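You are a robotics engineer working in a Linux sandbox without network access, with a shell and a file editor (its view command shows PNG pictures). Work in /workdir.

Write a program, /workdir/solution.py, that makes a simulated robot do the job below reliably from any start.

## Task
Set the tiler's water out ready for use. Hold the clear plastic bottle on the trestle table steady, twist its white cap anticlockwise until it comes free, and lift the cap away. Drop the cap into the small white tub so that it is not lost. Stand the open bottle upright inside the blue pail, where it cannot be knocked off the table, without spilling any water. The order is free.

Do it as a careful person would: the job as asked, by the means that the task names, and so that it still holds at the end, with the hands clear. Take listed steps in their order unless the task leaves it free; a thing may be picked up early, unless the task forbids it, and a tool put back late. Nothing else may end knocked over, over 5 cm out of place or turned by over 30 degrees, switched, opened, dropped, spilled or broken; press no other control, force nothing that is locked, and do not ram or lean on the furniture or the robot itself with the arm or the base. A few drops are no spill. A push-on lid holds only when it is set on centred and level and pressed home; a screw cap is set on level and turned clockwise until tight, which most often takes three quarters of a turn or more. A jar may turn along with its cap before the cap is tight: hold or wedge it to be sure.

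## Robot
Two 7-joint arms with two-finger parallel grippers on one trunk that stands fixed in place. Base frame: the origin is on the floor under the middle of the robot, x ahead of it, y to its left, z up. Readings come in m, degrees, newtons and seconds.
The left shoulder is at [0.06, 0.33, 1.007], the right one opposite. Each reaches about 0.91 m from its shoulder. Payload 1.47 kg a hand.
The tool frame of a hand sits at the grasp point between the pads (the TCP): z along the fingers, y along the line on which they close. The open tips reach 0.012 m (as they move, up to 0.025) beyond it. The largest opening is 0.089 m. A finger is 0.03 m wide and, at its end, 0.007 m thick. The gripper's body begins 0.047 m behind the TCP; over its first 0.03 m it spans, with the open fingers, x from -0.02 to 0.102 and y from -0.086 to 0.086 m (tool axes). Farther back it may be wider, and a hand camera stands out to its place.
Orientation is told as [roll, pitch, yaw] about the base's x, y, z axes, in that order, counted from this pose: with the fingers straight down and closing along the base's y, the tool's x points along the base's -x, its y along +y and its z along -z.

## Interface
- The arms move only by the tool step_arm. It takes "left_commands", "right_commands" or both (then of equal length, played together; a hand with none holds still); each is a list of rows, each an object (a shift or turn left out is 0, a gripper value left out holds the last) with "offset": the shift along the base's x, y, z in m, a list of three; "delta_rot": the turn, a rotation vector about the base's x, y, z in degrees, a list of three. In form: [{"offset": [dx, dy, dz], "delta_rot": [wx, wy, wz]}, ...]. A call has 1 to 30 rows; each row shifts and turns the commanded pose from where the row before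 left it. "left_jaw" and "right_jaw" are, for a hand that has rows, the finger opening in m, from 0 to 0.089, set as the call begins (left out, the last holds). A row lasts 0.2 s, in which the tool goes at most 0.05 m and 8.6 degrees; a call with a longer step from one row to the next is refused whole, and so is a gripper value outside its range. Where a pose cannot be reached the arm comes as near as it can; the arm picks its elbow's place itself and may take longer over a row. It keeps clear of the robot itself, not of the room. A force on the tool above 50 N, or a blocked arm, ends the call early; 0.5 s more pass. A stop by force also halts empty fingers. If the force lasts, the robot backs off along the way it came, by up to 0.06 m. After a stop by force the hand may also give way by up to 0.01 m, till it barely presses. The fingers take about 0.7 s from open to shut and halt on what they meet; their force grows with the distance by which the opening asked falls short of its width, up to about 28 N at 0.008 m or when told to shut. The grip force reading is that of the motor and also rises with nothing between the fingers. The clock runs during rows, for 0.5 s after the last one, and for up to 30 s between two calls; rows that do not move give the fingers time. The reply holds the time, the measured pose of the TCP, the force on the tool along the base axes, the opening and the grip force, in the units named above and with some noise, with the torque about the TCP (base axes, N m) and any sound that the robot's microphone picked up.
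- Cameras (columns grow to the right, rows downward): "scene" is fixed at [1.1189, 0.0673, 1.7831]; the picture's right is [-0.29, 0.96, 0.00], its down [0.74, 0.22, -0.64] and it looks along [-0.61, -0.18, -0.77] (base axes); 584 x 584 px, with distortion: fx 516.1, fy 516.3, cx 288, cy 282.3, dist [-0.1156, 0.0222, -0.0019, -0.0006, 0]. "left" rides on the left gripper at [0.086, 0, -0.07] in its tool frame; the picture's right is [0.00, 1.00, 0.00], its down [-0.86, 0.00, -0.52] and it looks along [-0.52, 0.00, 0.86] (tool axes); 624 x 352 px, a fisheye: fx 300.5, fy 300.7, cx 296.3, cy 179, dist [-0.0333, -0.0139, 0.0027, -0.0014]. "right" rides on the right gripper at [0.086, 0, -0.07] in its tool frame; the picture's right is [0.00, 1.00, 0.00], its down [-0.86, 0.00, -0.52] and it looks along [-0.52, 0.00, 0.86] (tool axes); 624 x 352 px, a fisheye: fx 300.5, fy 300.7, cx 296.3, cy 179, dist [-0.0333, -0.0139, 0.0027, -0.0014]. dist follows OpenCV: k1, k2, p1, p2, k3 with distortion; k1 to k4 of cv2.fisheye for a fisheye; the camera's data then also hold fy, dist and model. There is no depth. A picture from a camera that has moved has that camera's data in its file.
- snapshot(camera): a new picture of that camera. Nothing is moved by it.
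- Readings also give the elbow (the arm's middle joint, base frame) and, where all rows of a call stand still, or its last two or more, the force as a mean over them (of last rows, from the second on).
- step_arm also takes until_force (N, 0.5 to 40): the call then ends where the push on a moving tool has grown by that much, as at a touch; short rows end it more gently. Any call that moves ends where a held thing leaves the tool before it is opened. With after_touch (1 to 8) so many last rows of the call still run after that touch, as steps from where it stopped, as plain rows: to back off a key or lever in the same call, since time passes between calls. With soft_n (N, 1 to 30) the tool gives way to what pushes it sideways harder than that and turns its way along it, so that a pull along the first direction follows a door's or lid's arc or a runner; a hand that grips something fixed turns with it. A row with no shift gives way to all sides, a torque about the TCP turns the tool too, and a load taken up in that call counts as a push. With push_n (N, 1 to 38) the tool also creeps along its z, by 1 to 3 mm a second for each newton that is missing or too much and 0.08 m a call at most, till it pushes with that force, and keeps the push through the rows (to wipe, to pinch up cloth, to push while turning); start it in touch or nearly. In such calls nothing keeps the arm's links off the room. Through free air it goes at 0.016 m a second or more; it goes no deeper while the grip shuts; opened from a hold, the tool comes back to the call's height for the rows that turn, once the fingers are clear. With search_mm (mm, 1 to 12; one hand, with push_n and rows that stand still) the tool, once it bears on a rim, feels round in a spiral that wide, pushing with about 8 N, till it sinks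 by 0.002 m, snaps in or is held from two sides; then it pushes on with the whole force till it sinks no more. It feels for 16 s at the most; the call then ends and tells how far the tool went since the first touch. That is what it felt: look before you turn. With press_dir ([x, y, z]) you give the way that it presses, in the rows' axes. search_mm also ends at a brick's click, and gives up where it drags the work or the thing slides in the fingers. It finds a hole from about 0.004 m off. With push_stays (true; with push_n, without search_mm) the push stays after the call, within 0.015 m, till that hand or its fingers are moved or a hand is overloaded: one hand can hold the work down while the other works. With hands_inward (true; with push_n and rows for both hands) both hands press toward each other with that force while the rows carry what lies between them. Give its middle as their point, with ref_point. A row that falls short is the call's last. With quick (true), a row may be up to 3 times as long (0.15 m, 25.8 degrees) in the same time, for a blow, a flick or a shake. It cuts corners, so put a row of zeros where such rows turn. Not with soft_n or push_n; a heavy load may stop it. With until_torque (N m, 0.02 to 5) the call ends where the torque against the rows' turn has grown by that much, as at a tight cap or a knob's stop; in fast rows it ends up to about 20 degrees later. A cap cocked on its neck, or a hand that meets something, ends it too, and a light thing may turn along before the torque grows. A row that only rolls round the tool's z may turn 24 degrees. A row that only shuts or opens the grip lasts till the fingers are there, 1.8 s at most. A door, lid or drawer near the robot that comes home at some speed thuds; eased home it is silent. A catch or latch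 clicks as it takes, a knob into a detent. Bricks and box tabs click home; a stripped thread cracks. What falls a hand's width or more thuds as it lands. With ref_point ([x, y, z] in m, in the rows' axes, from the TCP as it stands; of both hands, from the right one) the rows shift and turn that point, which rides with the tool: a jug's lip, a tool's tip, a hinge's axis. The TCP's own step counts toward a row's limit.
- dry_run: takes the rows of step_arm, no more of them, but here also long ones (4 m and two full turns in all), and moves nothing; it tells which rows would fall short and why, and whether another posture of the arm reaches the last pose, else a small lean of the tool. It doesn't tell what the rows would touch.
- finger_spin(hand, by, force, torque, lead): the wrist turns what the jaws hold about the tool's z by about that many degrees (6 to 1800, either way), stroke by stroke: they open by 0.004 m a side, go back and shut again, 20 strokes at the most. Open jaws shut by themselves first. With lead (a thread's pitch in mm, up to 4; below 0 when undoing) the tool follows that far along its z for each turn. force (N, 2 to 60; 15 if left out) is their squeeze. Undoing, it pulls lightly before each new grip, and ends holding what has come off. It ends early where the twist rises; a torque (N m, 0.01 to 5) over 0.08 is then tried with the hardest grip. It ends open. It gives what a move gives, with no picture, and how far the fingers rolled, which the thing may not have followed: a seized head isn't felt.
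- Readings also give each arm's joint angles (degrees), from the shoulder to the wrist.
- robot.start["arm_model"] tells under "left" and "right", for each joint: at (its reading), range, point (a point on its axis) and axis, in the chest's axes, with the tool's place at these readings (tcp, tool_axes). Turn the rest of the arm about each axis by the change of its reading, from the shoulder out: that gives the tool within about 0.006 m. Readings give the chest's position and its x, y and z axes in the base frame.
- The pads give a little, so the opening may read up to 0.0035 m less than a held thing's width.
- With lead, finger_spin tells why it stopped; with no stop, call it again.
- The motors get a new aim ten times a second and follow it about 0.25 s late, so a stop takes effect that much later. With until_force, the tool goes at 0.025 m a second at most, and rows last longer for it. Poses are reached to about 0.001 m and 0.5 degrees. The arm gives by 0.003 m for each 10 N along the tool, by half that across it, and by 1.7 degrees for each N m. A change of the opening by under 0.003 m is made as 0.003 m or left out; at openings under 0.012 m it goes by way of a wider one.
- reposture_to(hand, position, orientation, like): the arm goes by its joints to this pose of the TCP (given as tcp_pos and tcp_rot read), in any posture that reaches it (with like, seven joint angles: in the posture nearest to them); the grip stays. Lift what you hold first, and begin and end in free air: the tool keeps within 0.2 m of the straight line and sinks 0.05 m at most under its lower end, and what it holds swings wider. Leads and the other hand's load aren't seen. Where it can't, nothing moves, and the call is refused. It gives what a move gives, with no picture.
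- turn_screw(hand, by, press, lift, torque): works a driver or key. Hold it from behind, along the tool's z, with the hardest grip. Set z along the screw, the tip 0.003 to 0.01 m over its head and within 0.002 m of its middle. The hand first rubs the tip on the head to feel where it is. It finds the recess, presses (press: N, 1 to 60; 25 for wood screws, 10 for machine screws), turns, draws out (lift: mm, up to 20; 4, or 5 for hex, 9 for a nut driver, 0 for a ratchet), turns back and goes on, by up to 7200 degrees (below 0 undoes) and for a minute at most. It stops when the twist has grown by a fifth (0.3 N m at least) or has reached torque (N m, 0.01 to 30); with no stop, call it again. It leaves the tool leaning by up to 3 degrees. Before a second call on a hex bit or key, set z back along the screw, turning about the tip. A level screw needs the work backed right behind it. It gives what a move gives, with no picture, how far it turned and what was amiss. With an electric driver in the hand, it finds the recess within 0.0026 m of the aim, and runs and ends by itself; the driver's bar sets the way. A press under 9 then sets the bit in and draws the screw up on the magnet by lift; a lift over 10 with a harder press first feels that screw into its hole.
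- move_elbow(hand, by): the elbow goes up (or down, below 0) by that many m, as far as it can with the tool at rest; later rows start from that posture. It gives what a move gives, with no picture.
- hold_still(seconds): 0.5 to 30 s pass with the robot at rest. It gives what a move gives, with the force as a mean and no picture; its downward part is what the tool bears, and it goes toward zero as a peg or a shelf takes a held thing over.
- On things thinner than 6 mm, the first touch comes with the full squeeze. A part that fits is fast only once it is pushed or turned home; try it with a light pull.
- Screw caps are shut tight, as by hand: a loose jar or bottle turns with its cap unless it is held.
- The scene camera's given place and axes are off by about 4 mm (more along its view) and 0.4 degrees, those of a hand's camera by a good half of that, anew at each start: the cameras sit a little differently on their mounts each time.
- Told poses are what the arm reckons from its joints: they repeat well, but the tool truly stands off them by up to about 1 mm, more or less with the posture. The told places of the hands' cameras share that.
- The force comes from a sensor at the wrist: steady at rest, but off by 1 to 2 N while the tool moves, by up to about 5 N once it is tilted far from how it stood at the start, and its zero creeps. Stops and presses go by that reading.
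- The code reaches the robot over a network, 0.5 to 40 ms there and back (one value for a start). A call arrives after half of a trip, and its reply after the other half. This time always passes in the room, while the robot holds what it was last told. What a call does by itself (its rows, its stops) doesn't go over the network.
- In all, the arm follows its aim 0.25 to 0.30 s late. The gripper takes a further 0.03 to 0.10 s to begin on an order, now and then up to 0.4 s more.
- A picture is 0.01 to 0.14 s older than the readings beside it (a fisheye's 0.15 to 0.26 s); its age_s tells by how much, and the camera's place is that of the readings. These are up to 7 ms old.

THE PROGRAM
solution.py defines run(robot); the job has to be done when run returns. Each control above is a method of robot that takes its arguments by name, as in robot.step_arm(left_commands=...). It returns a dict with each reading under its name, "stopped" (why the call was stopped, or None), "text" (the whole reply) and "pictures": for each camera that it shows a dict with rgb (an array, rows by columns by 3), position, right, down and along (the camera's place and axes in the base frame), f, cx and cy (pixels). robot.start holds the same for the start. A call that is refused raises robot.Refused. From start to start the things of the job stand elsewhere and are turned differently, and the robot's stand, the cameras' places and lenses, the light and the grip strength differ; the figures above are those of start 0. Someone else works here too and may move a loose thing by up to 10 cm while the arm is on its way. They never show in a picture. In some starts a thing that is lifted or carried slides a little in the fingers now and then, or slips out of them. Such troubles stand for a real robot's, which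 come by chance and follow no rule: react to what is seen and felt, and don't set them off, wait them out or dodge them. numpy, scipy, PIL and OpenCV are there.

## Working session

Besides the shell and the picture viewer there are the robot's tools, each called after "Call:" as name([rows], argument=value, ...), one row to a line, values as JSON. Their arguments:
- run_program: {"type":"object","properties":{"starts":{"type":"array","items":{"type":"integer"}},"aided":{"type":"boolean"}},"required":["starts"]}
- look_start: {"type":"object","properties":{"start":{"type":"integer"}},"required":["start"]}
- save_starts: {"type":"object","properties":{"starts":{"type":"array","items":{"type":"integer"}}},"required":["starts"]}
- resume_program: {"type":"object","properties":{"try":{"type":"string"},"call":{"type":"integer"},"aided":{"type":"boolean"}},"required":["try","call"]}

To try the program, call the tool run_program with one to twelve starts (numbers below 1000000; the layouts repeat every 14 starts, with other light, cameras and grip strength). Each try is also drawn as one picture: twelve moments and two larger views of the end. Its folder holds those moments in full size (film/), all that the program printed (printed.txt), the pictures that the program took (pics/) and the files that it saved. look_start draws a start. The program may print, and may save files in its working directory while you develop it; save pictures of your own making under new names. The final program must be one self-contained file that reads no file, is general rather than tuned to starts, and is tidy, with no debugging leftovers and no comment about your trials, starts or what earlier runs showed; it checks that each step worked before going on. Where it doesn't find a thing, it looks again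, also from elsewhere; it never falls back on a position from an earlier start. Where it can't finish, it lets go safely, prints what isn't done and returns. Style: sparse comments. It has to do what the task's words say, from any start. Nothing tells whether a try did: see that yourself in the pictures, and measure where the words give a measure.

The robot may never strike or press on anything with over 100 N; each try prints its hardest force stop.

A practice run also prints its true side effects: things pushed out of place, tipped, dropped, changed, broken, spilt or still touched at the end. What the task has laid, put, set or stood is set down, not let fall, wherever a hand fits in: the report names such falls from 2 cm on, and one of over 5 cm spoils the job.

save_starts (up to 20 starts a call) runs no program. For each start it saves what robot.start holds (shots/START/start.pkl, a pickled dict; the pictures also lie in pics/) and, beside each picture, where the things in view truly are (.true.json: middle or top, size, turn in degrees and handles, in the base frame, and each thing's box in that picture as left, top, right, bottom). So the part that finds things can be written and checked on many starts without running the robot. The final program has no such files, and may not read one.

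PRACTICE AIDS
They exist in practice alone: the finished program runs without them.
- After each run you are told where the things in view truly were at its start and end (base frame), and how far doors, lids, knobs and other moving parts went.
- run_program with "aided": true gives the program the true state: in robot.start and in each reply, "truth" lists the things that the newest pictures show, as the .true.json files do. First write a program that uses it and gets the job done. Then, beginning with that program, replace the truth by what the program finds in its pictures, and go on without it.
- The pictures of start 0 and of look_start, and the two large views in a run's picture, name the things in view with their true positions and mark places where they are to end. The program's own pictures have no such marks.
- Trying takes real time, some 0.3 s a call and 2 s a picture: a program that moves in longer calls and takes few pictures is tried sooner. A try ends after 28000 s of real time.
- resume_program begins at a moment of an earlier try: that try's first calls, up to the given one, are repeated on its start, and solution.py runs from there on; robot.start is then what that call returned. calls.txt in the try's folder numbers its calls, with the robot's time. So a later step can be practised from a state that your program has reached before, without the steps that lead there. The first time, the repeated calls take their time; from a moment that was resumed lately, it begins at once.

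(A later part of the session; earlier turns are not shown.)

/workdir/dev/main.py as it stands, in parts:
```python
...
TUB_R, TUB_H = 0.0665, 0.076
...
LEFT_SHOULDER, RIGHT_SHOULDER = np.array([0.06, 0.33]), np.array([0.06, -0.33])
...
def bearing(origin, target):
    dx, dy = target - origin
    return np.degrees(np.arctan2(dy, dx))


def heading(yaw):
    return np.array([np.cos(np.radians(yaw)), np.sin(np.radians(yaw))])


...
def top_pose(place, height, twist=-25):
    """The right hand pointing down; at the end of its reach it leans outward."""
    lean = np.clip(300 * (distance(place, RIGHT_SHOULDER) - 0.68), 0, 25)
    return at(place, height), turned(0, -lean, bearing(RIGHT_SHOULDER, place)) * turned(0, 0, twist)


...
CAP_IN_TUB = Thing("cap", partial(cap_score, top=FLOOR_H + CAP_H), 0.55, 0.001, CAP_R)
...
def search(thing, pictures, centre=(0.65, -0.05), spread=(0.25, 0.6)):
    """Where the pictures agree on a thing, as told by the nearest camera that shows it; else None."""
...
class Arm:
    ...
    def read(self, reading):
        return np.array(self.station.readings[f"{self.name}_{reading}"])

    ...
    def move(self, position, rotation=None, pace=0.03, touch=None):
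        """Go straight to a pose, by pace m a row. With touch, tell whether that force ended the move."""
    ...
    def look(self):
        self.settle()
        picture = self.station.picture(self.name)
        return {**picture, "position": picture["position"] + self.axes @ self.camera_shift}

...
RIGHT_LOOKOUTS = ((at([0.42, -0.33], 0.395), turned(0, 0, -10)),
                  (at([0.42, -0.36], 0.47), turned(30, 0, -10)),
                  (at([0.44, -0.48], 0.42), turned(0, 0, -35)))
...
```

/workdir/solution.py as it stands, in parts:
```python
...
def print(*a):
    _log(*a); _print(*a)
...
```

```bash
cd /workdir; sed -n 1,420p dev/main.py
```

```text
"""Open the water bottle, drop its cap into the tub and stand the bottle in the pail.

The left hand holds the bottle from the side; the right hand works from above.
"""

from collections import namedtuple
from functools import partial

import cv2
import numpy as np
from scipy.ndimage import maximum_filter
from scipy.spatial.transform import Rotation

# Lengths are in m, angles in degrees, forces in N. Heights count from the table top.
TABLE_Z = 0.725
BOTTLE_R, BOTTLE_H = 0.0445, 0.316
LABEL_EDGES, LABEL_GREEN = (0.114, 0.141, 0.175, 0.182), 0.128
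CAP_R, CAP_H, NECK_WIDTH = 0.016, 0.013, 0.025
TUB_R, TUB_H = 0.0665, 0.076
PAIL_R, PAIL_H = 0.0835, 0.130
FLOOR_H = 0.004
BOTTLE_WEIGHT = 6.6

LEFT_SHOULDER, RIGHT_SHOULDER = np.array([0.06, 0.33]), np.array([0.06, -0.33])
CAP_REACH = 0.615  # how far out the right hand can point straight down above the cap
WIDE_OPEN = 0.089
LEAST_SQUEEZE, TIGHTEST_JAW = 10.0, 0.072  # the thin bottle cracks in a hard grip
CLEAR_OF_NECK, OVER_CAP = BOTTLE_H + 0.042, BOTTLE_H + 0.052

Stance = namedtuple("Stance", "back height dip")
FAR = Stance(0.14, 0.385, 20)
NEAR = Stance(0.09, 0.275, 8)
ASTRIDE = Stance(0.004, 0.26, 8)
GRIP = Stance(0.004, 0.175, 8)
LOW_CARRY = GRIP._replace(height=GRIP.height + 0.018)
HIGH_CARRY = GRIP._replace(height=GRIP.height + PAIL_H + 0.045)


class Setback(Exception):
    """A step did not work out."""


# Geometry

def distance(a, b):
    return np.linalg.norm(np.subtract(a, b), axis=-1)


def bearing(origin, target):
    dx, dy = target - origin
    return np.degrees(np.arctan2(dy, dx))


def heading(yaw):
    return np.array([np.cos(np.radians(yaw)), np.sin(np.radians(yaw))])


def at(place, height):
    return np.append(place, TABLE_Z + height)


def turned(roll, pitch, yaw):
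    return Rotation.from_euler("xyz", [roll, pitch, yaw], degrees=True)


def side_pose(place, yaw, stance):
    return at(place - stance.back * heading(yaw), stance.height), turned(0, 90 - stance.dip, yaw + 180)


def top_pose(place, height, twist=-25):
    """The right hand pointing down; at the end of its reach it leans outward."""
    lean = np.clip(300 * (distance(place, RIGHT_SHOULDER) - 0.68), 0, 25)
    return at(place, height), turned(0, -lean, bearing(RIGHT_SHOULDER, place)) * turned(0, 0, twist)


def within_reach(place):
    return RIGHT_SHOULDER + (place - RIGHT_SHOULDER) * min(1, CAP_REACH / distance(place, RIGHT_SHOULDER))


# Seeing

def ramp(values, low, high):
    return np.clip((values - low) / (high - low), 0, 1)


def inner(mask, margin):
    return cv2.erode(mask.astype(np.uint8), np.ones((2 * margin + 1,) * 2))


def sample(picture, points):
    """Logarithmic colours at a 2-D array of base-frame points, and which of them are in view."""
    x, y, z = ((points - picture["position"]) @ np.asarray(picture[k]) for k in ("right", "down", "along"))
    k = picture["dist"]
    if picture["model"] == "fisheye":
        r = np.hypot(x, y) + 1e-9
        t = np.arctan2(r, z)
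        s = t * np.polyval([k[3], k[2], k[1], k[0], 1], t * t) / r
        u, v, ahead = x * s, y * s, t < 1.05
    else:
        x, y = x / np.maximum(z, 1e-3), y / np.maximum(z, 1e-3)
        r2 = x * x + y * y
        s = np.polyval([k[4], k[1], k[0], 1], r2)
        u = x * s + 2 * k[2] * x * y + k[3] * (r2 + 2 * x * x)
        v = y * s + 2 * k[3] * x * y + k[2] * (r2 + 2 * y * y)
        ahead = r2 < 1.2
    u, v = picture["f"] * u + picture["cx"], picture["fy"] * v + picture["cy"]
    rows, columns = picture["rgb"].shape[:2]
    shown = ahead & (u > 1) & (u < columns - 2) & (v > 1) & (v < rows - 2)
    colour = np.log(cv2.GaussianBlur(picture["rgb"].astype(np.float32), (0, 0), 0.6) + 12)
    u, v = (np.where(shown, c, 0).astype(np.float32) for c in (u, v))
    return cv2.remap(colour, u, v, cv2.INTER_LINEAR), shown


class Grid:
    """A level patch of the base frame, on which pictures are laid out as seen from above."""

    def __init__(self, centre, half, cell):
        self.cell = cell
        axes = [c + cell * np.arange(-round(h / cell), round(h / cell) + 1)
                for c, h in zip(centre, np.broadcast_to(half, 2))]
        self.xy = np.stack(np.meshgrid(*axes, indexing="ij"), -1)

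    def view(self, picture, height):
        return sample(picture, np.dstack([self.xy, np.full(self.xy.shape[:2], TABLE_Z + height)]))

    def ring(self, near, far):
        n = int(far / self.cell) + 2
        x, y = np.mgrid[-n:n + 1, -n:n + 1] * self.cell
        r = np.hypot(x, y)
        weight = np.clip(np.minimum(r - near, far - r) / self.cell + 1, 0, 1)
        return weight / weight.sum(), np.arctan2(y, x)

    def mean(self, values, near, far):
        """Mean of the values in a ring about each cell."""
        return cv2.filter2D(values.astype(np.float32), -1, self.ring(near, far)[0],
                            borderType=cv2.BORDER_CONSTANT)

    def circle(self, view, radius):
        """For each cell, the share of a circle about it that runs along edges."""
        colour, shown = view
        gx, gy = np.gradient(cv2.GaussianBlur(colour, (0, 0), 0.8), axis=(0, 1))
        scale = inner(shown, 3) / ((gx * gx + gy * gy).sum(-1) + 0.003)
        weight, angle = self.ring(radius, radius)
        terms = ((gx * gx - gy * gy, np.cos(2 * angle)), (2 * gx * gy, np.sin(2 * angle)))
        return sum(cv2.filter2D((term.sum(-1) * scale).astype(np.float32), -1, weight * wave,
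                                borderType=cv2.BORDER_CONSTANT) for term, wave in terms)

    def peak(self, score):
        top = np.unravel_index(np.argmax(score), score.shape)
        close = distance(self.xy, self.xy[top]) < 3.5 * self.cell
        weight = (np.maximum(score - 0.85 * score[top], 0) + 1e-9) * close
        return np.tensordot(weight, self.xy, 2) / weight.sum(), score[top]


def pale(view):
    colour, shown = view
    return ramp(np.ptp(colour, axis=-1), 0.45, 0.3) * ramp(colour.mean(-1), 3.7, 4.1) * shown


def bottle_score(grid, picture, foot=0.0):
    edges = np.mean([grid.circle(grid.view(picture, foot + h), BOTTLE_R) for h in LABEL_EDGES], axis=0)
    colour, shown = grid.view(picture, foot + LABEL_GREEN)
    green = ramp(colour[..., 1] - colour[..., 0], 0.1, 0.25) * ramp(colour[..., 1] - colour[..., 2], 0, 0.07) * shown
    return edges * ramp(grid.mean(green, BOTTLE_R, BOTTLE_R), 0.05, 0.3)


def pail_score(grid, picture):
    colour, shown = view = grid.view(picture, PAIL_H)
    blue = ramp(colour[..., 2] - colour[..., 0], 0.1, 0.35) * shown
    return grid.circle(view, PAIL_R) * ramp(grid.mean(blue, 0.8 * PAIL_R, 0.95 * PAIL_R), 0.2, 0.65)


def tub_score(grid, picture):
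    view = grid.view(picture, TUB_H)
    return grid.circle(view, TUB_R) * ramp(grid.mean(pale(view), 0.75 * TUB_R, 0.95 * TUB_R), 0.2, 0.6)


def cap_score(grid, picture, top):
    view = grid.view(picture, top)
    return grid.circle(view, CAP_R) * ramp(grid.mean(pale(view), 0, 0.85 * CAP_R), 0.2, 0.6)


def loose_cap_score(grid, picture):
    white = grid.view(picture, CAP_H)[0].min(-1)
    contrast = grid.mean(white, 0, 0.9 * CAP_R) - grid.mean(white, 1.3 * CAP_R, 1.9 * CAP_R)
    return cap_score(grid, picture, CAP_H) * ramp(contrast, 0.05, 0.3)


Thing = namedtuple("Thing", "name score least cell radius")
BOTTLE = Thing("bottle", bottle_score, 0.22, 0.002, BOTTLE_R)
PAIL = Thing("pail", pail_score, 0.35, 0.002, PAIL_R)
TUB = Thing("tub", tub_score, 0.38, 0.002, TUB_R)
BOTTLE_IN_PAIL = BOTTLE._replace(score=partial(bottle_score, foot=FLOOR_H))
CAP_ON_BOTTLE = Thing("cap", partial(cap_score, top=BOTTLE_H), 0.4, 0.0007, CAP_R)
CAP_IN_TUB = Thing("cap", partial(cap_score, top=FLOOR_H + CAP_H), 0.55, 0.001, CAP_R)
CAP_ON_TABLE = Thing("cap", loose_cap_score, 0.5, 0.002, 2 * CAP_R)


def search(thing, pictures, centre=(0.65, -0.05), spread=(0.25, 0.6)):
    """Where the pictures agree on a thing, as told by the nearest camera that shows it; else None."""
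    grid = Grid(centre, np.add(spread, thing.radius + 5 * thing.cell), thing.cell)
    allowed = (np.abs(grid.xy - centre) <= spread).all(-1)
    scores = [thing.score(grid, picture) * allowed for picture in pictures]
    size = round(0.04 / thing.cell)
    votes = sum(maximum_filter(score, size) for score in scores)
    agreed = maximum_filter(votes, size) >= votes.max()
    sightings = [(*grid.peak(score * agreed), picture["position"]) for score, picture in zip(scores, pictures)]
    sightings.sort(key=lambda sighting: distance(at(sighting[0], 0), sighting[2]))
    return next((place for place, score, _ in sightings if score >= thing.least), None)


def front_edge(pictures, bottle):
    """The x of the table's front edge before the bottle, or None."""
    grid = Grid(bottle - [0.2, 0], (0.18, 0.2), 0.002)
    step = 0
    for picture in pictures:
        colour, shown = grid.view(picture, 0)
        slope = np.gradient(cv2.GaussianBlur(colour, (0, 0), 1), axis=0) * inner(shown, 5)[..., None]
        step = step + np.linalg.norm(np.median(slope, axis=1), axis=-1)
    if step.max() < 0.08:
        return None
    return grid.xy[np.flatnonzero(step > 0.35 * step.max())[-1], 0, 0] - grid.cell


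def finger_outline():
    """Tool-frame points just inside and just outside the edges of the wide open fingers."""
    along = np.linspace(0, 1, 12)[:, None]
    pairs = []
    for side in (-1, 1):
        pad, back = side * 0.0453, side * 0.0533
        for start, end, outward in (([-0.012, pad, 0.012], [0.012, pad, 0.012], [0, 0, 0.001]),
                                    ([-0.015, pad, -0.018], [-0.015, pad, 0.009], [-0.0015, 0, 0]),
                                    ([0.015, back, -0.012], [0.015, back, 0.009], [0, side * 0.0007, 0])):
            line = (1 - along) * start + along * end
            pairs.append([line - outward, line + outward])
    return np.concatenate(pairs, axis=1)


# Moving

class Station:
    """The robot with its latest readings."""

    def __init__(self, robot):
        self.robot = robot
        self.readings = dict(robot.start)
        self.left, self.right = Arm(self, "left"), Arm(self, "right")

    def call(self, control, **arguments):
        """Run a control, make sure that the hands keep their loads, and tell why it stopped."""
        try:
            reply = getattr(self.robot, control)(**arguments)
        except self.robot.Refused as refusal:
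            raise Setback(f"{control} was refused: {refusal}") from None
        self.readings.update(reply)
        for arm in (self.left, self.right):
            if arm.load and not arm.pinches():
                lost, arm.load = arm.load, None
                raise Setback(f"the {lost} slipped from the fingers")
        return reply["stopped"] or ""

    def picture(self, camera):
        return self.robot.snapshot(camera=camera)["pictures"][camera]


class Arm:
    def __init__(self, station, name):
        self.station, self.name = station, name
        self.load = None
        self.jaw = WIDE_OPEN
        self.camera_shift = np.zeros(3)
        self.force_zero = 0.0

    def read(self, reading):
        return np.array(self.station.readings[f"{self.name}_{reading}"])

    @property
    def position(self):
        return self.read("tcp_pos")

    @property
    def height(self):
        return self.position[2] - TABLE_Z

    @property
    def rotation(self):
        return turned(*self.read("tcp_rot"))

    @property
    def axes(self):
        return self.rotation.as_matrix() * [-1, 1, -1]

    @property
    def weight(self):
        return self.force_zero - self.read("contact_force")[2]

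    def pinches(self):
        return self.read("grip_force") > 2.5 and self.read("width") > 0.008

    def step(self, rows, **options):
        return self.station.call("step_arm", **{f"{self.name}_commands": rows}, **options)

    def move(self, position, rotation=None, pace=0.03, touch=None):
        """Go straight to a pose, by pace m a row. With touch, tell whether that force ended the move."""
        rotation = self.rotation if rotation is None else rotation
        options = {"until_force": touch} if touch else {}
        for _ in range(6):
            shift = position - self.position
            turn = (rotation * self.rotation.inv()).as_rotvec(degrees=True)
            count = int(max(np.linalg.norm(shift) / pace, np.linalg.norm(turn) / min(8, 200 * pace))) + 1
            row = {"offset": (shift / count).tolist(), "delta_rot": (turn / count).tolist()}
            stopped = self.step([row] * min(count, 30), **options)
            if touch and "as was asked" in stopped:
                return True
            if stopped and "left the tool" not in stopped:
                raise Setback(stopped)
            if not stopped and count <= 30 and distance(position, self.position) < 0.004:
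                return False
        raise Setback(f"the {self.name} hand does not reach its aim")

    def rise(self, height, **options):
        if self.height < height - 0.002:
            return self.move(at(self.position[:2], height), **options)
        return False

    def set_jaw(self, opening):
        self.jaw = opening
        self.step([{"offset": [0, 0, 0]}] * 3, **{f"{self.name}_jaw": opening})

    def settle(self):
        self.station.call("hold_still", seconds=0.5)

    def tare(self):
        self.settle()
        self.force_zero = self.read("contact_force")[2]

    def look(self):
        self.settle()
        picture = self.station.picture(self.name)
        return {**picture, "position": picture["position"] + self.axes @ self.camera_shift}

    def calibrate(self):
        """Find how the camera sits on its mount from where the open fingers appear."""
        picture, outline = self.look(), finger_outline()
        best = np.zeros(3)
        for step, n in ((0.001, 9), (0.0003, 4)):
            shifts = best + step * np.mgrid[-n:n + 1, -n:n + 1, -n:n + 1].reshape(3, -1).T
            inside, outside = (sample(picture, (points - shifts[:, None]) @ self.axes.T + self.position)[0].max(-1)
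                               for points in outline)
            contrast = np.tanh(2 * (outside - inside)).mean(1)
            best = shifts[np.argmax(contrast)]
        if contrast.max() > 0.3:
            self.camera_shift = self.camera_shift + best


# The job

RIGHT_LOOKOUTS = ((at([0.42, -0.33], 0.395), turned(0, 0, -10)),
                  (at([0.42, -0.36], 0.47), turned(30, 0, -10)),
                  (at([0.44, -0.48], 0.42), turned(0, 0, -35)))
LEFT_LOOKOUT = at([0.36, 0.15], 0.48), turned(0, 0, 0)


class Job:
    def __init__(self, robot):
        self.station = Station(robot)
        self.left, self.right = self.station.left, self.station.right
        self.places = {}
        self.edge = self.neck = None
        self.untried_twists = list(range(-25, -300, -45))
        self.prepared = self.opened = self.cap_in_tub = self.bottle_in_pail = False

    bottle = property(lambda self: self.places["bottle"])
    tub = property(lambda self: self.places["tub"])
    pail = property(lambda self: self.places["pail"])

    def work(self):
        """Do what is left of the job, from whatever state a setback has left."""
        if self.prepared:
            self.withdraw_right()
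            self.withdraw_left()
        else:
            self.prepare()
        self.survey()
        if self.neck is not None and self.left.load and not self.right.load:
            self.retake_cap()
        if not self.opened:
            self.take_bottle()
            self.bring_within_reach()
            self.unscrew()
        if self.right.load:
            self.drop_cap()
        if not self.bottle_in_pail:
            self.take_bottle()
            self.stand_in_pail()
        if not self.cap_in_tub:
            self.recover_cap()
        self.withdraw_right()

    def prepare(self):
        for arm, lookout in ((self.right, RIGHT_LOOKOUTS[0]), (self.left, LEFT_LOOKOUT)):
            arm.move(*lookout)
            arm.set_jaw(WIDE_OPEN)
            arm.calibrate()
        self.prepared = True

    def survey(self):
        """Find the things and the table's edge, from further lookouts if one of them is hidden."""
        missing = [TUB, PAIL] if self.left.load or self.bottle_in_pail else [TUB, PAIL, BOTTLE]
        pictures = [self.station.picture("scene"), self.left.look()]
        for lookout in [None] if self.right.load else RIGHT_LOOKOUTS:
            if lookout:
                self.right.move(*lookout)
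            pictures.append(self.right.look())
            for thing in list(missing):
                place = search(thing, pictures)
                if place is not None:
                    self.places[thing.name] = place
                    missing.remove(thing)
            if self.edge is None and BOTTLE not in missing:
```

```bash
cd /workdir; sed -n 420,740p dev/main.py
```

```text
            if self.edge is None and BOTTLE not in missing:
                self.edge = front_edge(pictures[1:], self.bottle)
            if not missing and self.edge is not None:
                break
        self.withdraw_right()
        for thing in missing:
            if thing is BOTTLE or thing.name not in self.places:
                raise Setback(f"the {thing.name} is not to be seen")
        if self.edge is None:
            self.edge = min(place[0] for place in self.places.values()) - BOTTLE_R

    def update(self, thing, picture):
        """Note a thing's place anew; tell how far it has moved, or None if it is not seen."""
        before = self.places[thing.name]
        place = search(thing, [picture], before, 0.13)
        if place is None:
            return None
        self.places[thing.name] = place
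        return distance(place, before)

    def confirm(self, thing, arm, tolerance):
        moved = self.update(thing, arm.look())
        if moved is None or moved > tolerance:
            raise Setback(f"the {thing.name} is not where it was")

    # The bottle

    def grip_yaw(self, place):
        """The way of the left fingers at a place, turned so that the wrist passes the pail."""
        straight = min(bearing(LEFT_SHOULDER, place), -15)
        yaws = straight + np.arange(0, 45, 5)
        return next((yaw for yaw in yaws if distance(place - 0.25 * heading(yaw), self.pail) > 0.15), straight)

    def pose(self, place, stance):
        return side_pose(place, self.grip_yaw(place), stance)

    def take_bottle(self):
        if self.left.load:
            return
        position, rotation = self.pose(self.bottle, FAR)
        stopped = self.station.call("reposture_to", hand="left", position=position.tolist(),
                                    orientation=rotation.as_euler("xyz", degrees=True).tolist(),
                                    like=[-float(self.grip_yaw(self.bottle)), -15, 0, 150, 0, -30, 0])
        if stopped:
            raise Setback(stopped)
        self.confirm(BOTTLE, self.left, 0.03)
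        self.left.move(*self.pose(self.bottle, NEAR))
        self.confirm(BOTTLE, self.left, 0.012)
        self.left.move(*self.pose(self.bottle, ASTRIDE), pace=0.015)
        if not self.opened and search(CAP_ON_BOTTLE, [self.left.look()], self.bottle, 0.008) is None:
            raise Setback("the bottle is not between the fingers")
        if self.left.move(*self.pose(self.bottle, GRIP), pace=0.005, touch=8):
            raise Setback("a finger came down on the bottle")
        self.left.tare()
        self.left.set_jaw(0.078)
        self.firm_up()
        if not self.left.pinches():
            raise Setback("the fingers missed the bottle")
        self.left.load = "bottle"

    def firm_up(self):
        while self.left.read("grip_force") < LEAST_SQUEEZE and self.left.jaw > TIGHTEST_JAW + 0.001:
            self.left.set_jaw(self.left.jaw - 0.0031)

    def carry(self, place, stance):
        self.neck = None
        self.firm_up()
        self.left.rise(stance.height, pace=0.012)
        if self.left.weight < BOTTLE_WEIGHT / 2 and self.left.height < LOW_CARRY.height + 0.005:
            self.release_bottle()
            raise Setback("the bottle did not rise with the hand")
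        self.firm_up()
        self.left.move(*self.pose(place, stance), pace=0.015)
        self.places["bottle"] = place

    def set_down(self, floor):
        """Lower the bottle till something bears it; tell how far above the floor that was."""
        lowest = at(self.left.position[:2], floor + GRIP.height - 0.012)
        for _ in range(12):
            if self.left.weight < BOTTLE_WEIGHT / 3:
                return self.left.height - GRIP.height - floor
            if self.left.weight < BOTTLE_WEIGHT * 0.7:
                self.left.step([{"offset": [0, 0, -0.001]}])
            elif not self.left.move(lowest, pace=0.005, touch=4):
                break
        raise Setback("the bottle found nothing to stand on")

    def release_bottle(self):
        self.left.load = None
        self.withdraw_left()

    def free_spot(self, tub_gap, reach=np.inf):
        """The nearest place for the bottle on the table, between tub and pail and within a reach."""
        xy = Grid(self.bottle, 0.3, 0.002).xy
        x, y = xy[..., 0], xy[..., 1]
        shortfalls = ((800, self.edge + 0.05 - x),
                      (1500, distance(xy, RIGHT_SHOULDER) - reach),
                      (1500, x - max(self.bottle[0], self.edge + 0.08)),
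                      (20000, self.tub[1] - y),
                      (20000, tub_gap - distance(xy, self.tub)),
                      (20000, BOTTLE_R + PAIL_R + 0.02 - distance(xy, self.pail)))
        cost = distance(xy, self.bottle) + sum(weight * np.maximum(lack, 0) ** 2 for weight, lack in shortfalls)
        return xy[np.unravel_index(np.argmin(cost), cost.shape)]

    def shift_bottle(self, spot):
        """Stand the held bottle on a spot of the table; let go of it if it has slid in the fingers."""
        if distance(spot, self.bottle) < 0.004 and self.left.height < GRIP.height + 0.004:
            return
        way = np.linspace(self.bottle, spot, 30)
        gap = min(distance(way, self.tub).min() - TUB_R, distance(way, self.pail).min() - PAIL_R) - BOTTLE_R
        self.carry(spot, LOW_CARRY if gap > 0.008 else HIGH_CARRY)
        if abs(self.set_down(0)) > 0.004:
            self.release_bottle()

    def bring_within_reach(self):
        picture = self.right.look()
        self.update(TUB, picture)
        self.update(PAIL, picture)
        self.shift_bottle(self.free_spot(BOTTLE_R + TUB_R + 0.016, CAP_REACH))
        self.take_bottle()

    def watch_pail(self):
        """Look at the pail past the left hand; tell how far it is from the bottle."""
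        yaw = bearing(RIGHT_SHOULDER, self.bottle) - 60
        for aside, height, roll in ((0.31, 0.38, 45), (0.29, 0.46, 30)):
            self.right.move(at(self.bottle + aside * heading(yaw - 97), height), turned(roll, 0, yaw), pace=0.04)
            if self.update(PAIL, self.right.look()) is not None:
                return distance(self.pail, self.bottle)
        raise Setback("the pail is not where it was")

    def stand_in_pail(self):
        for _ in range(5):
            self.carry(self.pail, HIGH_CARRY)
            if self.watch_pail() < 0.008 and self.set_down(FLOOR_H) < 0.05:
                break
        else:
            raise Setback("the bottle does not go into the pail")
        self.release_bottle()
        picture = self.left.look()
        self.update(PAIL, picture)
        if self.update(BOTTLE_IN_PAIL, picture) is None or distance(self.bottle, self.pail) > 0.04:
            raise Setback("the bottle is not seen upright in the pail")
        self.bottle_in_pail = True

    def withdraw_left(self):
        """Open the left hand, unless it has a load, and take it off the bottle over the tapering neck."""
        if self.left.load or self.left.axes[2, 2] < -0.7:
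            return
        if self.left.jaw < WIDE_OPEN:
            self.left.set_jaw(WIDE_OPEN)
        elif self.left.height > FAR.height - 0.01:
            return
        yaw = bearing(np.zeros(2), self.left.axes[:2, 2])
        place = self.left.position[:2]
        self.left.move(at(place - 0.003 * heading(yaw), max(self.left.height, ASTRIDE.height)), pace=0.008)
        self.left.move(at(place - NEAR.back * heading(yaw), max(self.left.height, NEAR.height)), pace=0.02)
        self.left.move(*side_pose(place, yaw, FAR))

    # The cap

    def unscrew(self):
        sightings = []
        for twist in (-25, -115):
            self.right.move(*top_pose(self.bottle, OVER_CAP, twist), pace=0.04)
            sightings.append(search(CAP_ON_BOTTLE, [self.right.look()], self.bottle, 0.018))
        sightings = [place for place in sightings if place is not None]
        if not sightings or distance(sightings[0], sightings[-1]) > 0.008:
            self.left.load = None
            raise Setback("the cap is not above the held bottle")
        self.straddle_cap(np.mean(sightings, axis=0))
        self.right.jaw = 0
        for angle in (300, 60, 90, 150, 300):
            stopped = self.station.call("finger_spin", hand="right", by=-angle, force=25, torque=1.0, lead=-3)
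            if stopped:
                break
        if not self.right.pinches() or self.right.rise(CLEAR_OF_NECK, pace=0.004, touch=6):
            raise Setback(f"the cap has not come free ({stopped or 'no stop'})")
        self.opened = True
        self.right.load = "cap"

    def straddle_cap(self, place):
        self.neck = None
        self.right.set_jaw(0.06)
        self.right.move(at(place, BOTTLE_H + 0.03))
        if self.right.move(at(place, BOTTLE_H + 0.007), pace=0.005, touch=4):
            raise Setback("a finger came down on the cap")
        self.neck = place
        self.firm_up()

    def retake_cap(self):
        """Feel whether the cap is still on the neck; lift it off if it is loose."""
        self.right.move(*top_pose(self.neck, OVER_CAP, -115), pace=0.04)
        self.straddle_cap(self.neck)
        self.right.set_jaw(NECK_WIDTH)
        twisted = turned(0, 0, 60) * self.right.rotation
        if self.right.read("width") < NECK_WIDTH + 0.004:
            self.opened = True
        elif self.right.move(at(self.neck, CLEAR_OF_NECK), twisted, pace=0.003, touch=10):
            self.opened = False
        else:
            self.opened, self.right.load = True, "cap"
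            return
        self.neck = None
        self.withdraw_right()

    def drop_cap(self):
        self.right.move(*top_pose(within_reach(self.tub), CLEAR_OF_NECK))
        self.neck = None
        self.confirm(TUB, self.right, 0.04)
        if not self.bottle_in_pail and distance(self.tub, self.bottle) < 0.18:
            self.take_bottle()
            self.shift_bottle(self.free_spot(0.19))
        self.right.move(*top_pose(self.tub, TUB_H + 0.08))
        self.confirm(TUB, self.right, 0.015)
        if self.right.move(at(self.tub, 0.053), pace=0.005, touch=5) and self.right.height > TUB_H - 0.01:
            raise Setback("the hand came down on the tub's rim")
        self.right.load = None
        self.right.set_jaw(0.05)
        self.right.rise(TUB_H + 0.08)
        self.cap_in_tub = self.sees_cap_in_tub()
        if not self.cap_in_tub:
            raise Setback("the cap is not seen in the tub")
        self.withdraw_right()

    def sees_cap_in_tub(self):
        for ahead in (0, 0.04, 0.08):
            self.right.move(*top_pose(self.tub + ahead * heading(bearing(RIGHT_SHOULDER, self.tub) - 25), TUB_H + 0.08))
            cap = search(CAP_IN_TUB, [self.right.look()], self.tub, 0.045)
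            if cap is not None:
                return True
        return False

    def recover_cap(self):
        """Find a cap that has got away; unless it lies in the tub, take it there."""
        self.cap_in_tub = self.sees_cap_in_tub()
        if self.cap_in_tub:
            return
        self.withdraw_right()
        pictures = [self.station.picture("scene"), self.left.look()]
        for lookout in RIGHT_LOOKOUTS:
            self.right.move(*lookout)
            pictures.append(self.right.look())
        cap = search(CAP_ON_TABLE, pictures)
        if cap is None:
            raise Setback("the cap is not to be seen")
        twist = max(self.untried_twists or [-25], key=partial(self.room_for_hand, cap))
        self.untried_twists = [other for other in self.untried_twists if other != twist]
        self.right.move(*top_pose(within_reach(cap), OVER_CAP, twist))
        self.right.set_jaw(0.056)
        if self.right.move(*top_pose(cap, 0.16, twist), pace=0.005, touch=5):
            raise Setback("the way down to the cap is blocked")
        cap = search(CAP_ON_TABLE, [self.right.look()], cap, 0.03)
        if cap is None:
            raise Setback("the cap is not where it was")
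        self.right.move(*top_pose(cap, 0.16, twist))
        if self.right.move(*top_pose(cap, 0.027, twist), pace=0.005, touch=4) and self.right.height > 0.031:
            raise Setback("the way down to the cap is blocked")
        self.right.set_jaw(0)
        if not self.right.pinches():
            raise Setback("the fingers missed the cap")
        self.right.load = "cap"
        self.withdraw_right()
        self.drop_cap()

    def room_for_hand(self, place, twist):
        corners = np.array([[-0.1, 0, 0], [0, 0.08, 0], [0, -0.08, 0]])
        corners = place + top_pose(place, 0, twist)[1].apply(corners)[:, :2]
        return min(distance(corners, self.tub).min() - TUB_R, distance(corners, self.pail).min() - PAIL_R, 0.03)

    def withdraw_right(self):
        """Take the right hand up, and back to its lookout unless it has a load."""
        place = self.right.position[:2]
        if not self.right.load and self.right.jaw < 0.05:
            self.right.set_jaw(0.05)
        self.right.rise(0.2)
        if self.right.height < BOTTLE_H + 0.04:
            self.right.move(at(within_reach(place), CLEAR_OF_NECK))
        for _ in range(int(self.right.read("joint angles")[6] + 120) // 60):
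            self.right.move(self.right.position, turned(0, 0, 60) * self.right.rotation)
        if not self.right.load and distance(self.right.position, RIGHT_LOOKOUTS[0][0]) > 0.01:
            self.right.move(*RIGHT_LOOKOUTS[0])
            self.right.set_jaw(WIDE_OPEN)

    # Giving up

    def put_cap_down(self):
        if self.right.load:
            self.right.move(at(self.right.position[:2], 0.028), pace=0.004, touch=4)
            self.right.load = None

    def put_bottle_down(self):
        if self.left.load:
            self.shift_bottle(self.free_spot(BOTTLE_R + TUB_R + 0.016))
            self.left.load = None

    def let_go(self):
        for step in (self.put_cap_down, self.withdraw_right, self.put_bottle_down, self.withdraw_left):
            try:
                step()
            except Setback as setback:
                print(f"While letting go: {setback}.")

    def undone(self):
        parts = (("the cap is not off", self.opened), ("the cap is not in the tub", self.cap_in_tub),
                 ("the bottle is not in the pail", self.bottle_in_pail))
        return [part for part, done in parts if not done]


def run(robot):
    job = Job(robot)
    for _ in range(10):
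        try:
            job.work()
            print("Done: the cap is in the tub and the open bottle stands in the pail.")
            return
        except Setback as setback:
            print(f"Setback: {setback}.")
    job.let_go()
    print("Not done:", "; ".join(job.undone()) or "the hands are not withdrawn")
```

```bash
cd /workdir; python3 - <<'E'
p='dev/main.py'
s=open(p).read()
old='''        for lookout in [None] if self.right.load else RIGHT_LOOKOUTS:
            if lookout:
                self.right.move(*lookout)
'''
new='''        for lookout in RIGHT_LOOKOUTS:
            if not self.right.load:
                self.right.move(*lookout)
'''
assert old in s
s=s.replace(old,new)
old='''            if not missing and self.edge is not None:
                break
'''
new='''            if self.right.load or (not missing and self.edge is not None):
                break
'''
assert old in s
s=s.replace(old,new)
old='''        for ahead in (0, 0.04, 0.08):
            self.right.move(*top_pose(self.tub + ahead * heading(bearing(RIGHT_SHOULDER, self.tub) - 25), TUB_H + 0.08))
            cap = search(CAP_IN_TUB, [self.right.look()], self.tub, 0.045)
            if cap is not None:
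                return True
'''
new='''        outward = heading(bearing(RIGHT_SHOULDER, self.tub) - 25)
        for ahead in (0, 0.04, 0.08):
            self.right.move(*top_pose(self.tub + ahead * outward, TUB_H + 0.08))
            if search(CAP_IN_TUB, [self.right.look()], self.tub, 0.045) is not None:
                return True
'''
assert old in s
s=s.replace(old,new)
open(p,'w').write(s)
E
awk 'length>120{print FILENAME": "FNR": "length}' dev/main.py
python3 -m pyflakes dev/main.py 2>&1 | head; 
python3 - <<'E'
import re,collections
s=open('/workdir/dev/main.py').read()
names=set(re.findall(r'def (\w+)',s))|set(re.findall(r'\b([A-Z][A-Z_]{2,})\b',s))|set(re.findall(r'self\.(\w+)',s))
for n in sorted(names):
    c=len(re.findall(r'\b'+n+r'\b',s))
    if c<2: print('once:',n)
E
cp dev/main.py solution.py; python3 -c "import solution"; grep -n "truth\|open(\|dbg" solution.py; md5sum solution.py
```

```text
python3.13: No module named pyflakes
once: INTER_LINEAR
once: run
114c36ad286aadaaec9c497f43d9edbd  solution.py
```

Call:
run_program(starts=[100,101,102,103,104,105,106,107,108,109,110,111], aided=false)

```text
start 100: the program ran to its end; ended at 154 s after 84 calls; force stops 0; side effects: none; picture: runs/025_start100/film.png
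truly, at the start (base frame, m): water bottle middle [0.653, 0.059, 0.881], turned -178.0 degrees; lid middle [0.653, 0.059, 1.035], turned -178.0 degrees; batch tub middle [0.652, -0.176, 0.763], turned 36.0 degrees; mixing pail middle [0.671, 0.244, 0.79], turned -113.0 degrees
truly, at the end (base frame, m): water bottle middle [0.675, 0.243, 0.885], turned -168.0 degrees; lid middle [0.652, -0.174, 0.735], turned -111.0 degrees; batch tub middle [0.652, -0.176, 0.763], turned 36.0 degrees; mixing pail middle [0.671, 0.244, 0.79], turned -113.0 degrees
truly, parts that move: breaker lever turns from 0 (shut) to 9 (open) degrees: -0 at the start, -0 to -0 on the way, -0 at the end; nipper handle turns from 0 (shut) to 12 (open) degrees: -0 at the start, -0 to -0 on the way, -0 at the end
Done: the cap is in the tub and the open bottle stands in the pail.

start 101: the program ran to its end; ended at 162 s after 92 calls; force stops 0; side effects: none; picture: runs/025_start101/film.png
truly, at the start (base frame, m): water bottle middle [0.619, -0.043, 0.881], turned 149.0 degrees; lid middle [0.619, -0.043, 1.035], turned 149.0 degrees; batch tub middle [0.606, -0.391, 0.763], turned 56.0 degrees; mixing pail middle [0.64, 0.35, 0.79], turned -24.0 degrees
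truly, at the end (base frame, m): water bottle middle [0.642, 0.347, 0.885], turned 171.0 degrees; lid middle [0.606, -0.388, 0.735], turned -155.0 degrees; batch tub middle [0.606, -0.391, 0.763], turned 56.0 degrees; mixing pail middle [0.64, 0.35, 0.79], turned -24.0 degrees
truly, parts that move: breaker lever turns from 0 (shut) to 9 (open) degrees: -0 at the start, -0 to -0 on the way, -0 at the end; scoring lever turns from 0 (shut) to 45 (open) degrees: -0 at the start, -0 to -0 on the way, -0 at the end; mitre guide turns from 0 (shut) to 45 (open) degrees: 0 at the start, 0 to 0 on the way, 0 at the end; cutter carriage slides from 0 (shut) to 645 (open) mm: 0 at the start, 0 to 0 on the way, 0 at the end; nipper handle turns from 0 (shut) to 12 (open) degrees: -0 at the start, -0 to -0 on the way, -0 at the end
Done: the cap is in the tub and the open bottle stands in the pail.

start 102: the program ran to its end; ended at 150 s after 82 calls; force stops 0; side effects: none; picture: runs/025_start102/film.png
truly, at the start (base frame, m): water bottle middle [0.692, 0.004, 0.881], turned 128.0 degrees; lid middle [0.692, 0.004, 1.035], turned 128.0 degrees; batch tub middle [0.713, -0.237, 0.763], turned -30.0 degrees; mixing pail middle [0.678, 0.209, 0.79], turned -141.0 degrees
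truly, at the end (base frame, m): water bottle middle [0.678, 0.207, 0.885], turned 140.0 degrees; lid middle [0.711, -0.236, 0.735], turned -168.0 degrees; batch tub middle [0.713, -0.237, 0.763], turned -30.0 degrees; mixing pail middle [0.678, 0.209, 0.79], turned -141.0 degrees
truly, parts that move: breaker lever turns from 0 (shut) to 9 (open) degrees: -0 at the start, -0 to -0 on the way, -0 at the end; mitre guide turns from 0 (shut) to 45 (open) degrees: 0 at the start, 0 to 0 on the way, 0 at the end; scoring lever turns from 0 (shut) to 45 (open) degrees: -0 at the start, -0 to -0 on the way, -0 at the end; nipper handle turns from 0 (shut) to 12 (open) degrees: -0 at the start, -0 to -0 on the way, -0 at the end
Done: the cap is in the tub and the open bottle stands in the pail.

start 103: the program ran to its end; ended at 126 s after 77 calls; force stops 0; side effects: none; picture: runs/025_start103/film.png
truly, at the start (base frame, m): water bottle middle [0.647, -0.023, 0.881], turned 133.0 degrees; lid middle [0.647, -0.023, 1.035], turned 133.0 degrees; batch tub middle [0.634, -0.285, 0.763], turned -43.0 degrees; mixing pail middle [0.624, 0.207, 0.79], turned 113.0 degrees
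truly, at the end (base frame, m): water bottle middle [0.628, 0.207, 0.885], turned 150.0 degrees; lid middle [0.631, -0.298, 0.735], turned 19.0 degrees; batch tub middle [0.634, -0.285, 0.763], turned -43.0 degrees; mixing pail middle [0.624, 0.207, 0.79], turned 113.0 degrees
truly, parts that move: breaker lever turns from 0 (shut) to 9 (open) degrees: -0 at the start, -0 to -0 on the way, -0 at the end; scoring lever turns from 0 (shut) to 45 (open) degrees: -0 at the start, -0 to -0 on the way, -0 at the end; mitre guide turns from 0 (shut) to 45 (open) degrees: 0 at the start, 0 to 0 on the way, 0 at the end; scoring wheel turns from 0 (shut) to 360 (open) degrees: -0 at the start, -0 to -0 on the way, -0 at the end; nipper handle turns from 0 (shut) to 12 (open) degrees: -0 at the start, -0 to -0 on the way, -0 at the end
Done: the cap is in the tub and the open bottle stands in the pail.

start 104: the program ran to its end; ended at 143 s after 78 calls; force stops 0; side effects: none; picture: runs/025_start104/film.png
truly, at the start (base frame, m): water bottle middle [0.701, -0.057, 0.881], turned -8.0 degrees; lid middle [0.701, -0.057, 1.035], turned -8.0 degrees; batch tub middle [0.699, -0.354, 0.763], turned -127.0 degrees; mixing pail middle [0.68, 0.128, 0.79], turned -49.0 degrees
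truly, at the end (base frame, m): water bottle middle [0.682, 0.126, 0.885], turned 1.0 degrees; lid middle [0.698, -0.352, 0.735], turned 52.0 degrees; batch tub middle [0.699, -0.354, 0.763], turned -127.0 degrees; mixing pail middle [0.68, 0.128, 0.79], turned -49.0 degrees
truly, parts that move: breaker lever turns from 0 (shut) to 9 (open) degrees: -0 at the start, -0 to -0 on the way, -0 at the end; scoring lever turns from 0 (shut) to 45 (open) degrees: -0 at the start, -0 to -0 on the way, -0 at the end; scoring wheel turns from 0 (shut) to 360 (open) degrees: -0 at the start, -0 to -0 on the way, -0 at the end; mitre guide turns from 0 (shut) to 45 (open) degrees: 0 at the start, 0 to 0 on the way, 0 at the end; cutter carriage slides from 0 (shut) to 645 (open) mm: 0 at the start, 0 to 0 on the way, 0 at the end; nipper handle turns from 0 (shut) to 12 (open) degrees: -0 at the start, -0 to -0 on the way, -0 at the end
Done: the cap is in the tub and the open bottle stands in the pail.

start 105: the program ran to its end; ended at 139 s after 77 calls; force stops 0; side effects: none; picture: runs/025_start105/film.png
truly, at the start (base frame, m): water bottle middle [0.664, -0.19, 0.881], turned 10.0 degrees; lid middle [0.664, -0.19, 1.035], turned 10.0 degrees; batch tub middle [0.607, -0.455, 0.763], turned -92.0 degrees; mixing pail middle [0.632, -0.007, 0.79], turned 99.0 degrees
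truly, at the end (base frame, m): water bottle middle [0.63, -0.007, 0.885], turned 20.0 degrees; lid middle [0.605, -0.455, 0.735], turned 74.0 degrees; batch tub middle [0.607, -0.455, 0.763], turned -92.0 degrees; mixing pail middle [0.632, -0.007, 0.79], turned 99.0 degrees
truly, parts that move: breaker lever turns from 0 (shut) to 9 (open) degrees: -0 at the start, -0 to -0 on the way, -0 at the end; scoring lever turns from 0 (shut) to 45 (open) degrees: -0 at the start, -0 to -0 on the way, -0 at the end; mitre guide turns from 0 (shut) to 45 (open) degrees: 0 at the start, 0 to 0 on the way, 0 at the end; cutter carriage slides from 0 (shut) to 645 (open) mm: 0 at the start, 0 to 0 on the way, 0 at the end
Done: the cap is in the tub and the open bottle stands in the pail.

start 106: the program ran to its end; ended at 139 s after 73 calls; force stops 0; side effects: none; picture: runs/025_start106/film.png
truly, at the start (base frame, m): water bottle middle [0.598, -0.16, 0.881], turned -61.0 degrees; lid middle [0.598, -0.16, 1.035], turned -61.0 degrees; batch tub middle [0.639, -0.361, 0.763], turned -106.0 degrees; mixing pail middle [0.638, 0.183, 0.79], turned 54.0 degrees
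truly, at the end (base frame, m): water bottle middle [0.641, 0.188, 0.885], turned -31.0 degrees; lid middle [0.64, -0.36, 0.735], turned 9.0 degrees; batch tub middle [0.639, -0.361, 0.763], turned -106.0 degrees; mixing pail middle [0.638, 0.183, 0.79], turned 54.0 degrees
truly, parts that move: breaker lever turns from 0 (shut) to 9 (open) degrees: -0 at the start, -0 to -0 on the way, -0 at the end; scoring lever turns from 0 (shut) to 45 (open) degrees: -0 at the start, -0 to -0 on the way, -0 at the end; scoring wheel turns from 0 (shut) to 360 (open) degrees: -0 at the start, -0 to -0 on the way, -0 at the end; mitre guide turns from 0 (shut) to 45 (open) degrees: 0 at the start, 0 to 0 on the way, 0 at the end; cutter carriage slides from 0 (shut) to 645 (open) mm: 0 at the start, 0 to 0 on the way, 0 at the end
Done: the cap is in the tub and the open bottle stands in the pail.

start 107: the program ran to its end; ended at 133 s after 72 calls; force stops 0; side effects: none; picture: runs/025_start107/film.png
truly, at the start (base frame, m): water bottle middle [0.574, -0.076, 0.881], turned 166.0 degrees; lid middle [0.574, -0.076, 1.035], turned 166.0 degrees; batch tub middle [0.605, -0.39, 0.763], turned -76.0 degrees; mixing pail middle [0.602, 0.122, 0.79], turned 72.0 degrees
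truly, at the end (base frame, m): water bottle middle [0.604, 0.125, 0.885], turned -178.0 degrees; lid middle [0.607, -0.391, 0.735], turned -131.0 degrees; batch tub middle [0.605, -0.39, 0.763], turned -76.0 degrees; mixing pail middle [0.602, 0.122, 0.79], turned 72.0 degrees
truly, parts that move: breaker lever turns from 0 (shut) to 9 (open) degrees: -0 at the start, -0 to -0 on the way, -0 at the end; scoring lever turns from 0 (shut) to 45 (open) degrees: -0 at the start, -0 to -0 on the way, -0 at the end; mitre guide turns from 0 (shut) to 45 (open) degrees: 0 at the start, 0 to 0 on the way, 0 at the end; scoring wheel turns from 0 (shut) to 360 (open) degrees: -0 at the start, -0 to -0 on the way, -0 at the end; cutter carriage slides from 0 (shut) to 645 (open) mm: 0 at the start, 0 to 0 on the way, 0 at the end
Done: the cap is in the tub and the open bottle stands in the pail.

start 108: the program ran to its end; ended at 140 s after 78 calls; force stops 0; side effects: none; picture: runs/025_start108/film.png
truly, at the start (base frame, m): water bottle middle [0.652, -0.06, 0.881], turned 27.0 degrees; lid middle [0.652, -0.06, 1.035], turned 27.0 degrees; batch tub middle [0.623, -0.263, 0.763], turned -48.0 degrees; mixing pail middle [0.627, 0.163, 0.79], turned -149.0 degrees
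truly, at the end (base frame, m): water bottle middle [0.63, 0.162, 0.885], turned 45.0 degrees; lid middle [0.622, -0.262, 0.735], turned 97.0 degrees; batch tub middle [0.623, -0.263, 0.763], turned -48.0 degrees; mixing pail middle [0.627, 0.163, 0.79], turned -149.0 degrees
truly, parts that move: breaker lever turns from 0 (shut) to 9 (open) degrees: -0 at the start, -0 to -0 on the way, -0 at the end; scoring lever turns from 0 (shut) to 45 (open) degrees: -0 at the start, -0 to -0 on the way, -0 at the end; mitre guide turns from 0 (shut) to 45 (open) degrees: 0 at the start, 0 to 0 on the way, 0 at the end; scoring wheel turns from 0 (shut) to 360 (open) degrees: -0 at the start, -0 to -0 on the way, -0 at the end; nipper handle turns from 0 (shut) to 12 (open) degrees: -0 at the start, -0 to -0 on the way, -0 at the end
Done: the cap is in the tub and the open bottle stands in the pail.

start 109: the program ran to its end; ended at 131 s after 72 calls; force stops 0; side effects: none; picture: runs/025_start109/film.png
truly, at the start (base frame, m): water bottle middle [0.597, -0.099, 0.881], turned 94.0 degrees; lid middle [0.597, -0.099, 1.035], turned 94.0 degrees; batch tub middle [0.655, -0.37, 0.763], turned -120.0 degrees; mixing pail middle [0.641, 0.128, 0.79], turned -120.0 degrees
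truly, at the end (base frame, m): water bottle middle [0.642, 0.129, 0.885], turned 114.0 degrees; lid middle [0.652, -0.368, 0.735], turned 156.0 degrees; batch tub middle [0.655, -0.37, 0.763], turned -120.0 degrees; mixing pail middle [0.641, 0.128, 0.79], turned -120.0 degrees
truly, parts that move: breaker lever turns from 0 (shut) to 9 (open) degrees: -0 at the start, -0 to -0 on the way, -0 at the end; scoring lever turns from 0 (shut) to 45 (open) degrees: -0 at the start, -0 to -0 on the way, -0 at the end; scoring wheel turns from 0 (shut) to 360 (open) degrees: -0 at the start, -0 to -0 on the way, -0 at the end; mitre guide turns from 0 (shut) to 45 (open) degrees: 0 at the start, 0 to 0 on the way, 0 at the end; cutter carriage slides from 0 (shut) to 645 (open) mm: 0 at the start, 0 to 0 on the way, 0 at the end
Done: the cap is in the tub and the open bottle stands in the pail.

start 110: the program ran to its end; ended at 142 s after 79 calls; force stops 0; side effects: none; picture: runs/025_start110/film.png
truly, at the start (base frame, m): water bottle middle [0.689, 0.028, 0.881], turned 42.0 degrees; lid middle [0.689, 0.028, 1.035], turned 42.0 degrees; batch tub middle [0.67, -0.27, 0.763], turned 2.0 degrees; mixing pail middle [0.609, 0.201, 0.79], turned 176.0 degrees
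truly, at the end (base frame, m): water bottle middle [0.609, 0.2, 0.885], turned 53.0 degrees; lid middle [0.669, -0.269, 0.735], turned 101.0 degrees; batch tub middle [0.67, -0.27, 0.763], turned 2.0 degrees; mixing pail middle [0.609, 0.201, 0.79], turned 176.0 degrees
truly, parts that move: breaker lever turns from 0 (shut) to 9 (open) degrees: -0 at the start, -0 to -0 on the way, -0 at the end; scoring lever turns from 0 (shut) to 45 (open) degrees: -0 at the start, -0 to -0 on the way, -0 at the end; scoring wheel turns from 0 (shut) to 360 (open) degrees: -0 at the start, -0 to -0 on the way, -0 at the end; mitre guide turns from 0 (shut) to 45 (open) degrees: 0 at the start, 0 to 0 on the way, 0 at the end; cutter carriage slides from 0 (shut) to 645 (open) mm: 0 at the start, 0 to 0 on the way, 0 at the end; nipper handle turns from 0 (shut) to 12 (open) degrees: -0 at the start, -0 to -0 on the way, -0 at the end
Done: the cap is in the tub and the open bottle stands in the pail.

start 111: the program ran to its end; ended at 378 s after 293 calls; force stops 0; side effects: pail blue tipped; pail blue was pushed out of place; picture: runs/025_start111/film.png
truly, at the start (base frame, m): water bottle middle [0.612, -0.102, 0.881], turned 89.0 degrees; lid middle [0.612, -0.102, 1.035], turned 89.0 degrees; batch tub middle [0.57, -0.356, 0.763], turned 51.0 degrees; mixing pail middle [0.568, 0.119, 0.79], turned 50.0 degrees
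truly, at the end (base frame, m): water bottle middle [0.557, 0.289, 0.881], turned 119.0 degrees; lid middle [0.57, -0.357, 0.735], turned 155.0 degrees; batch tub middle [0.57, -0.356, 0.763], turned 51.0 degrees; mixing pail middle [0.438, -1.296, 0.077], turned 21.0 degrees
truly, parts that move: breaker lever turns from 0 (shut) to 9 (open) degrees: -0 at the start, -0 to -0 on the way, -0 at the end; scoring lever turns from 0 (shut) to 45 (open) degrees: -0 at the start, -0 to -0 on the way, -0 at the end; mitre guide turns from 0 (shut) to 45 (open) degrees: 0 at the start, 0 to 0 on the way, 0 at the end; scoring wheel turns from 0 (shut) to 360 (open) degrees: -0 at the start, -0 to -0 on the way, -0 at the end; oil spray button slides from 0 (shut) to 4 (open) mm: -0 at the start, -0 to -0 on the way, -0 at the end; nipper handle turns from 0 (shut) to 12 (open) degrees: -0 at the start, -0 to -0 on the way, -0 at the end
Setback: the pail is not where it was.
Setback: the pail is not where it was.
Setback: the pail is not where it was.
Setback: the pail is not where it was.
Setback: the pail is not where it was.
Setback: the pail is not where it was.
Setback: the pail is not where it was.
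Setback: the pail is not where it was.
Setback: the pail is not where it was.
Setback: the pail is not where it was.
Not done: the bottle is not in the pail
```

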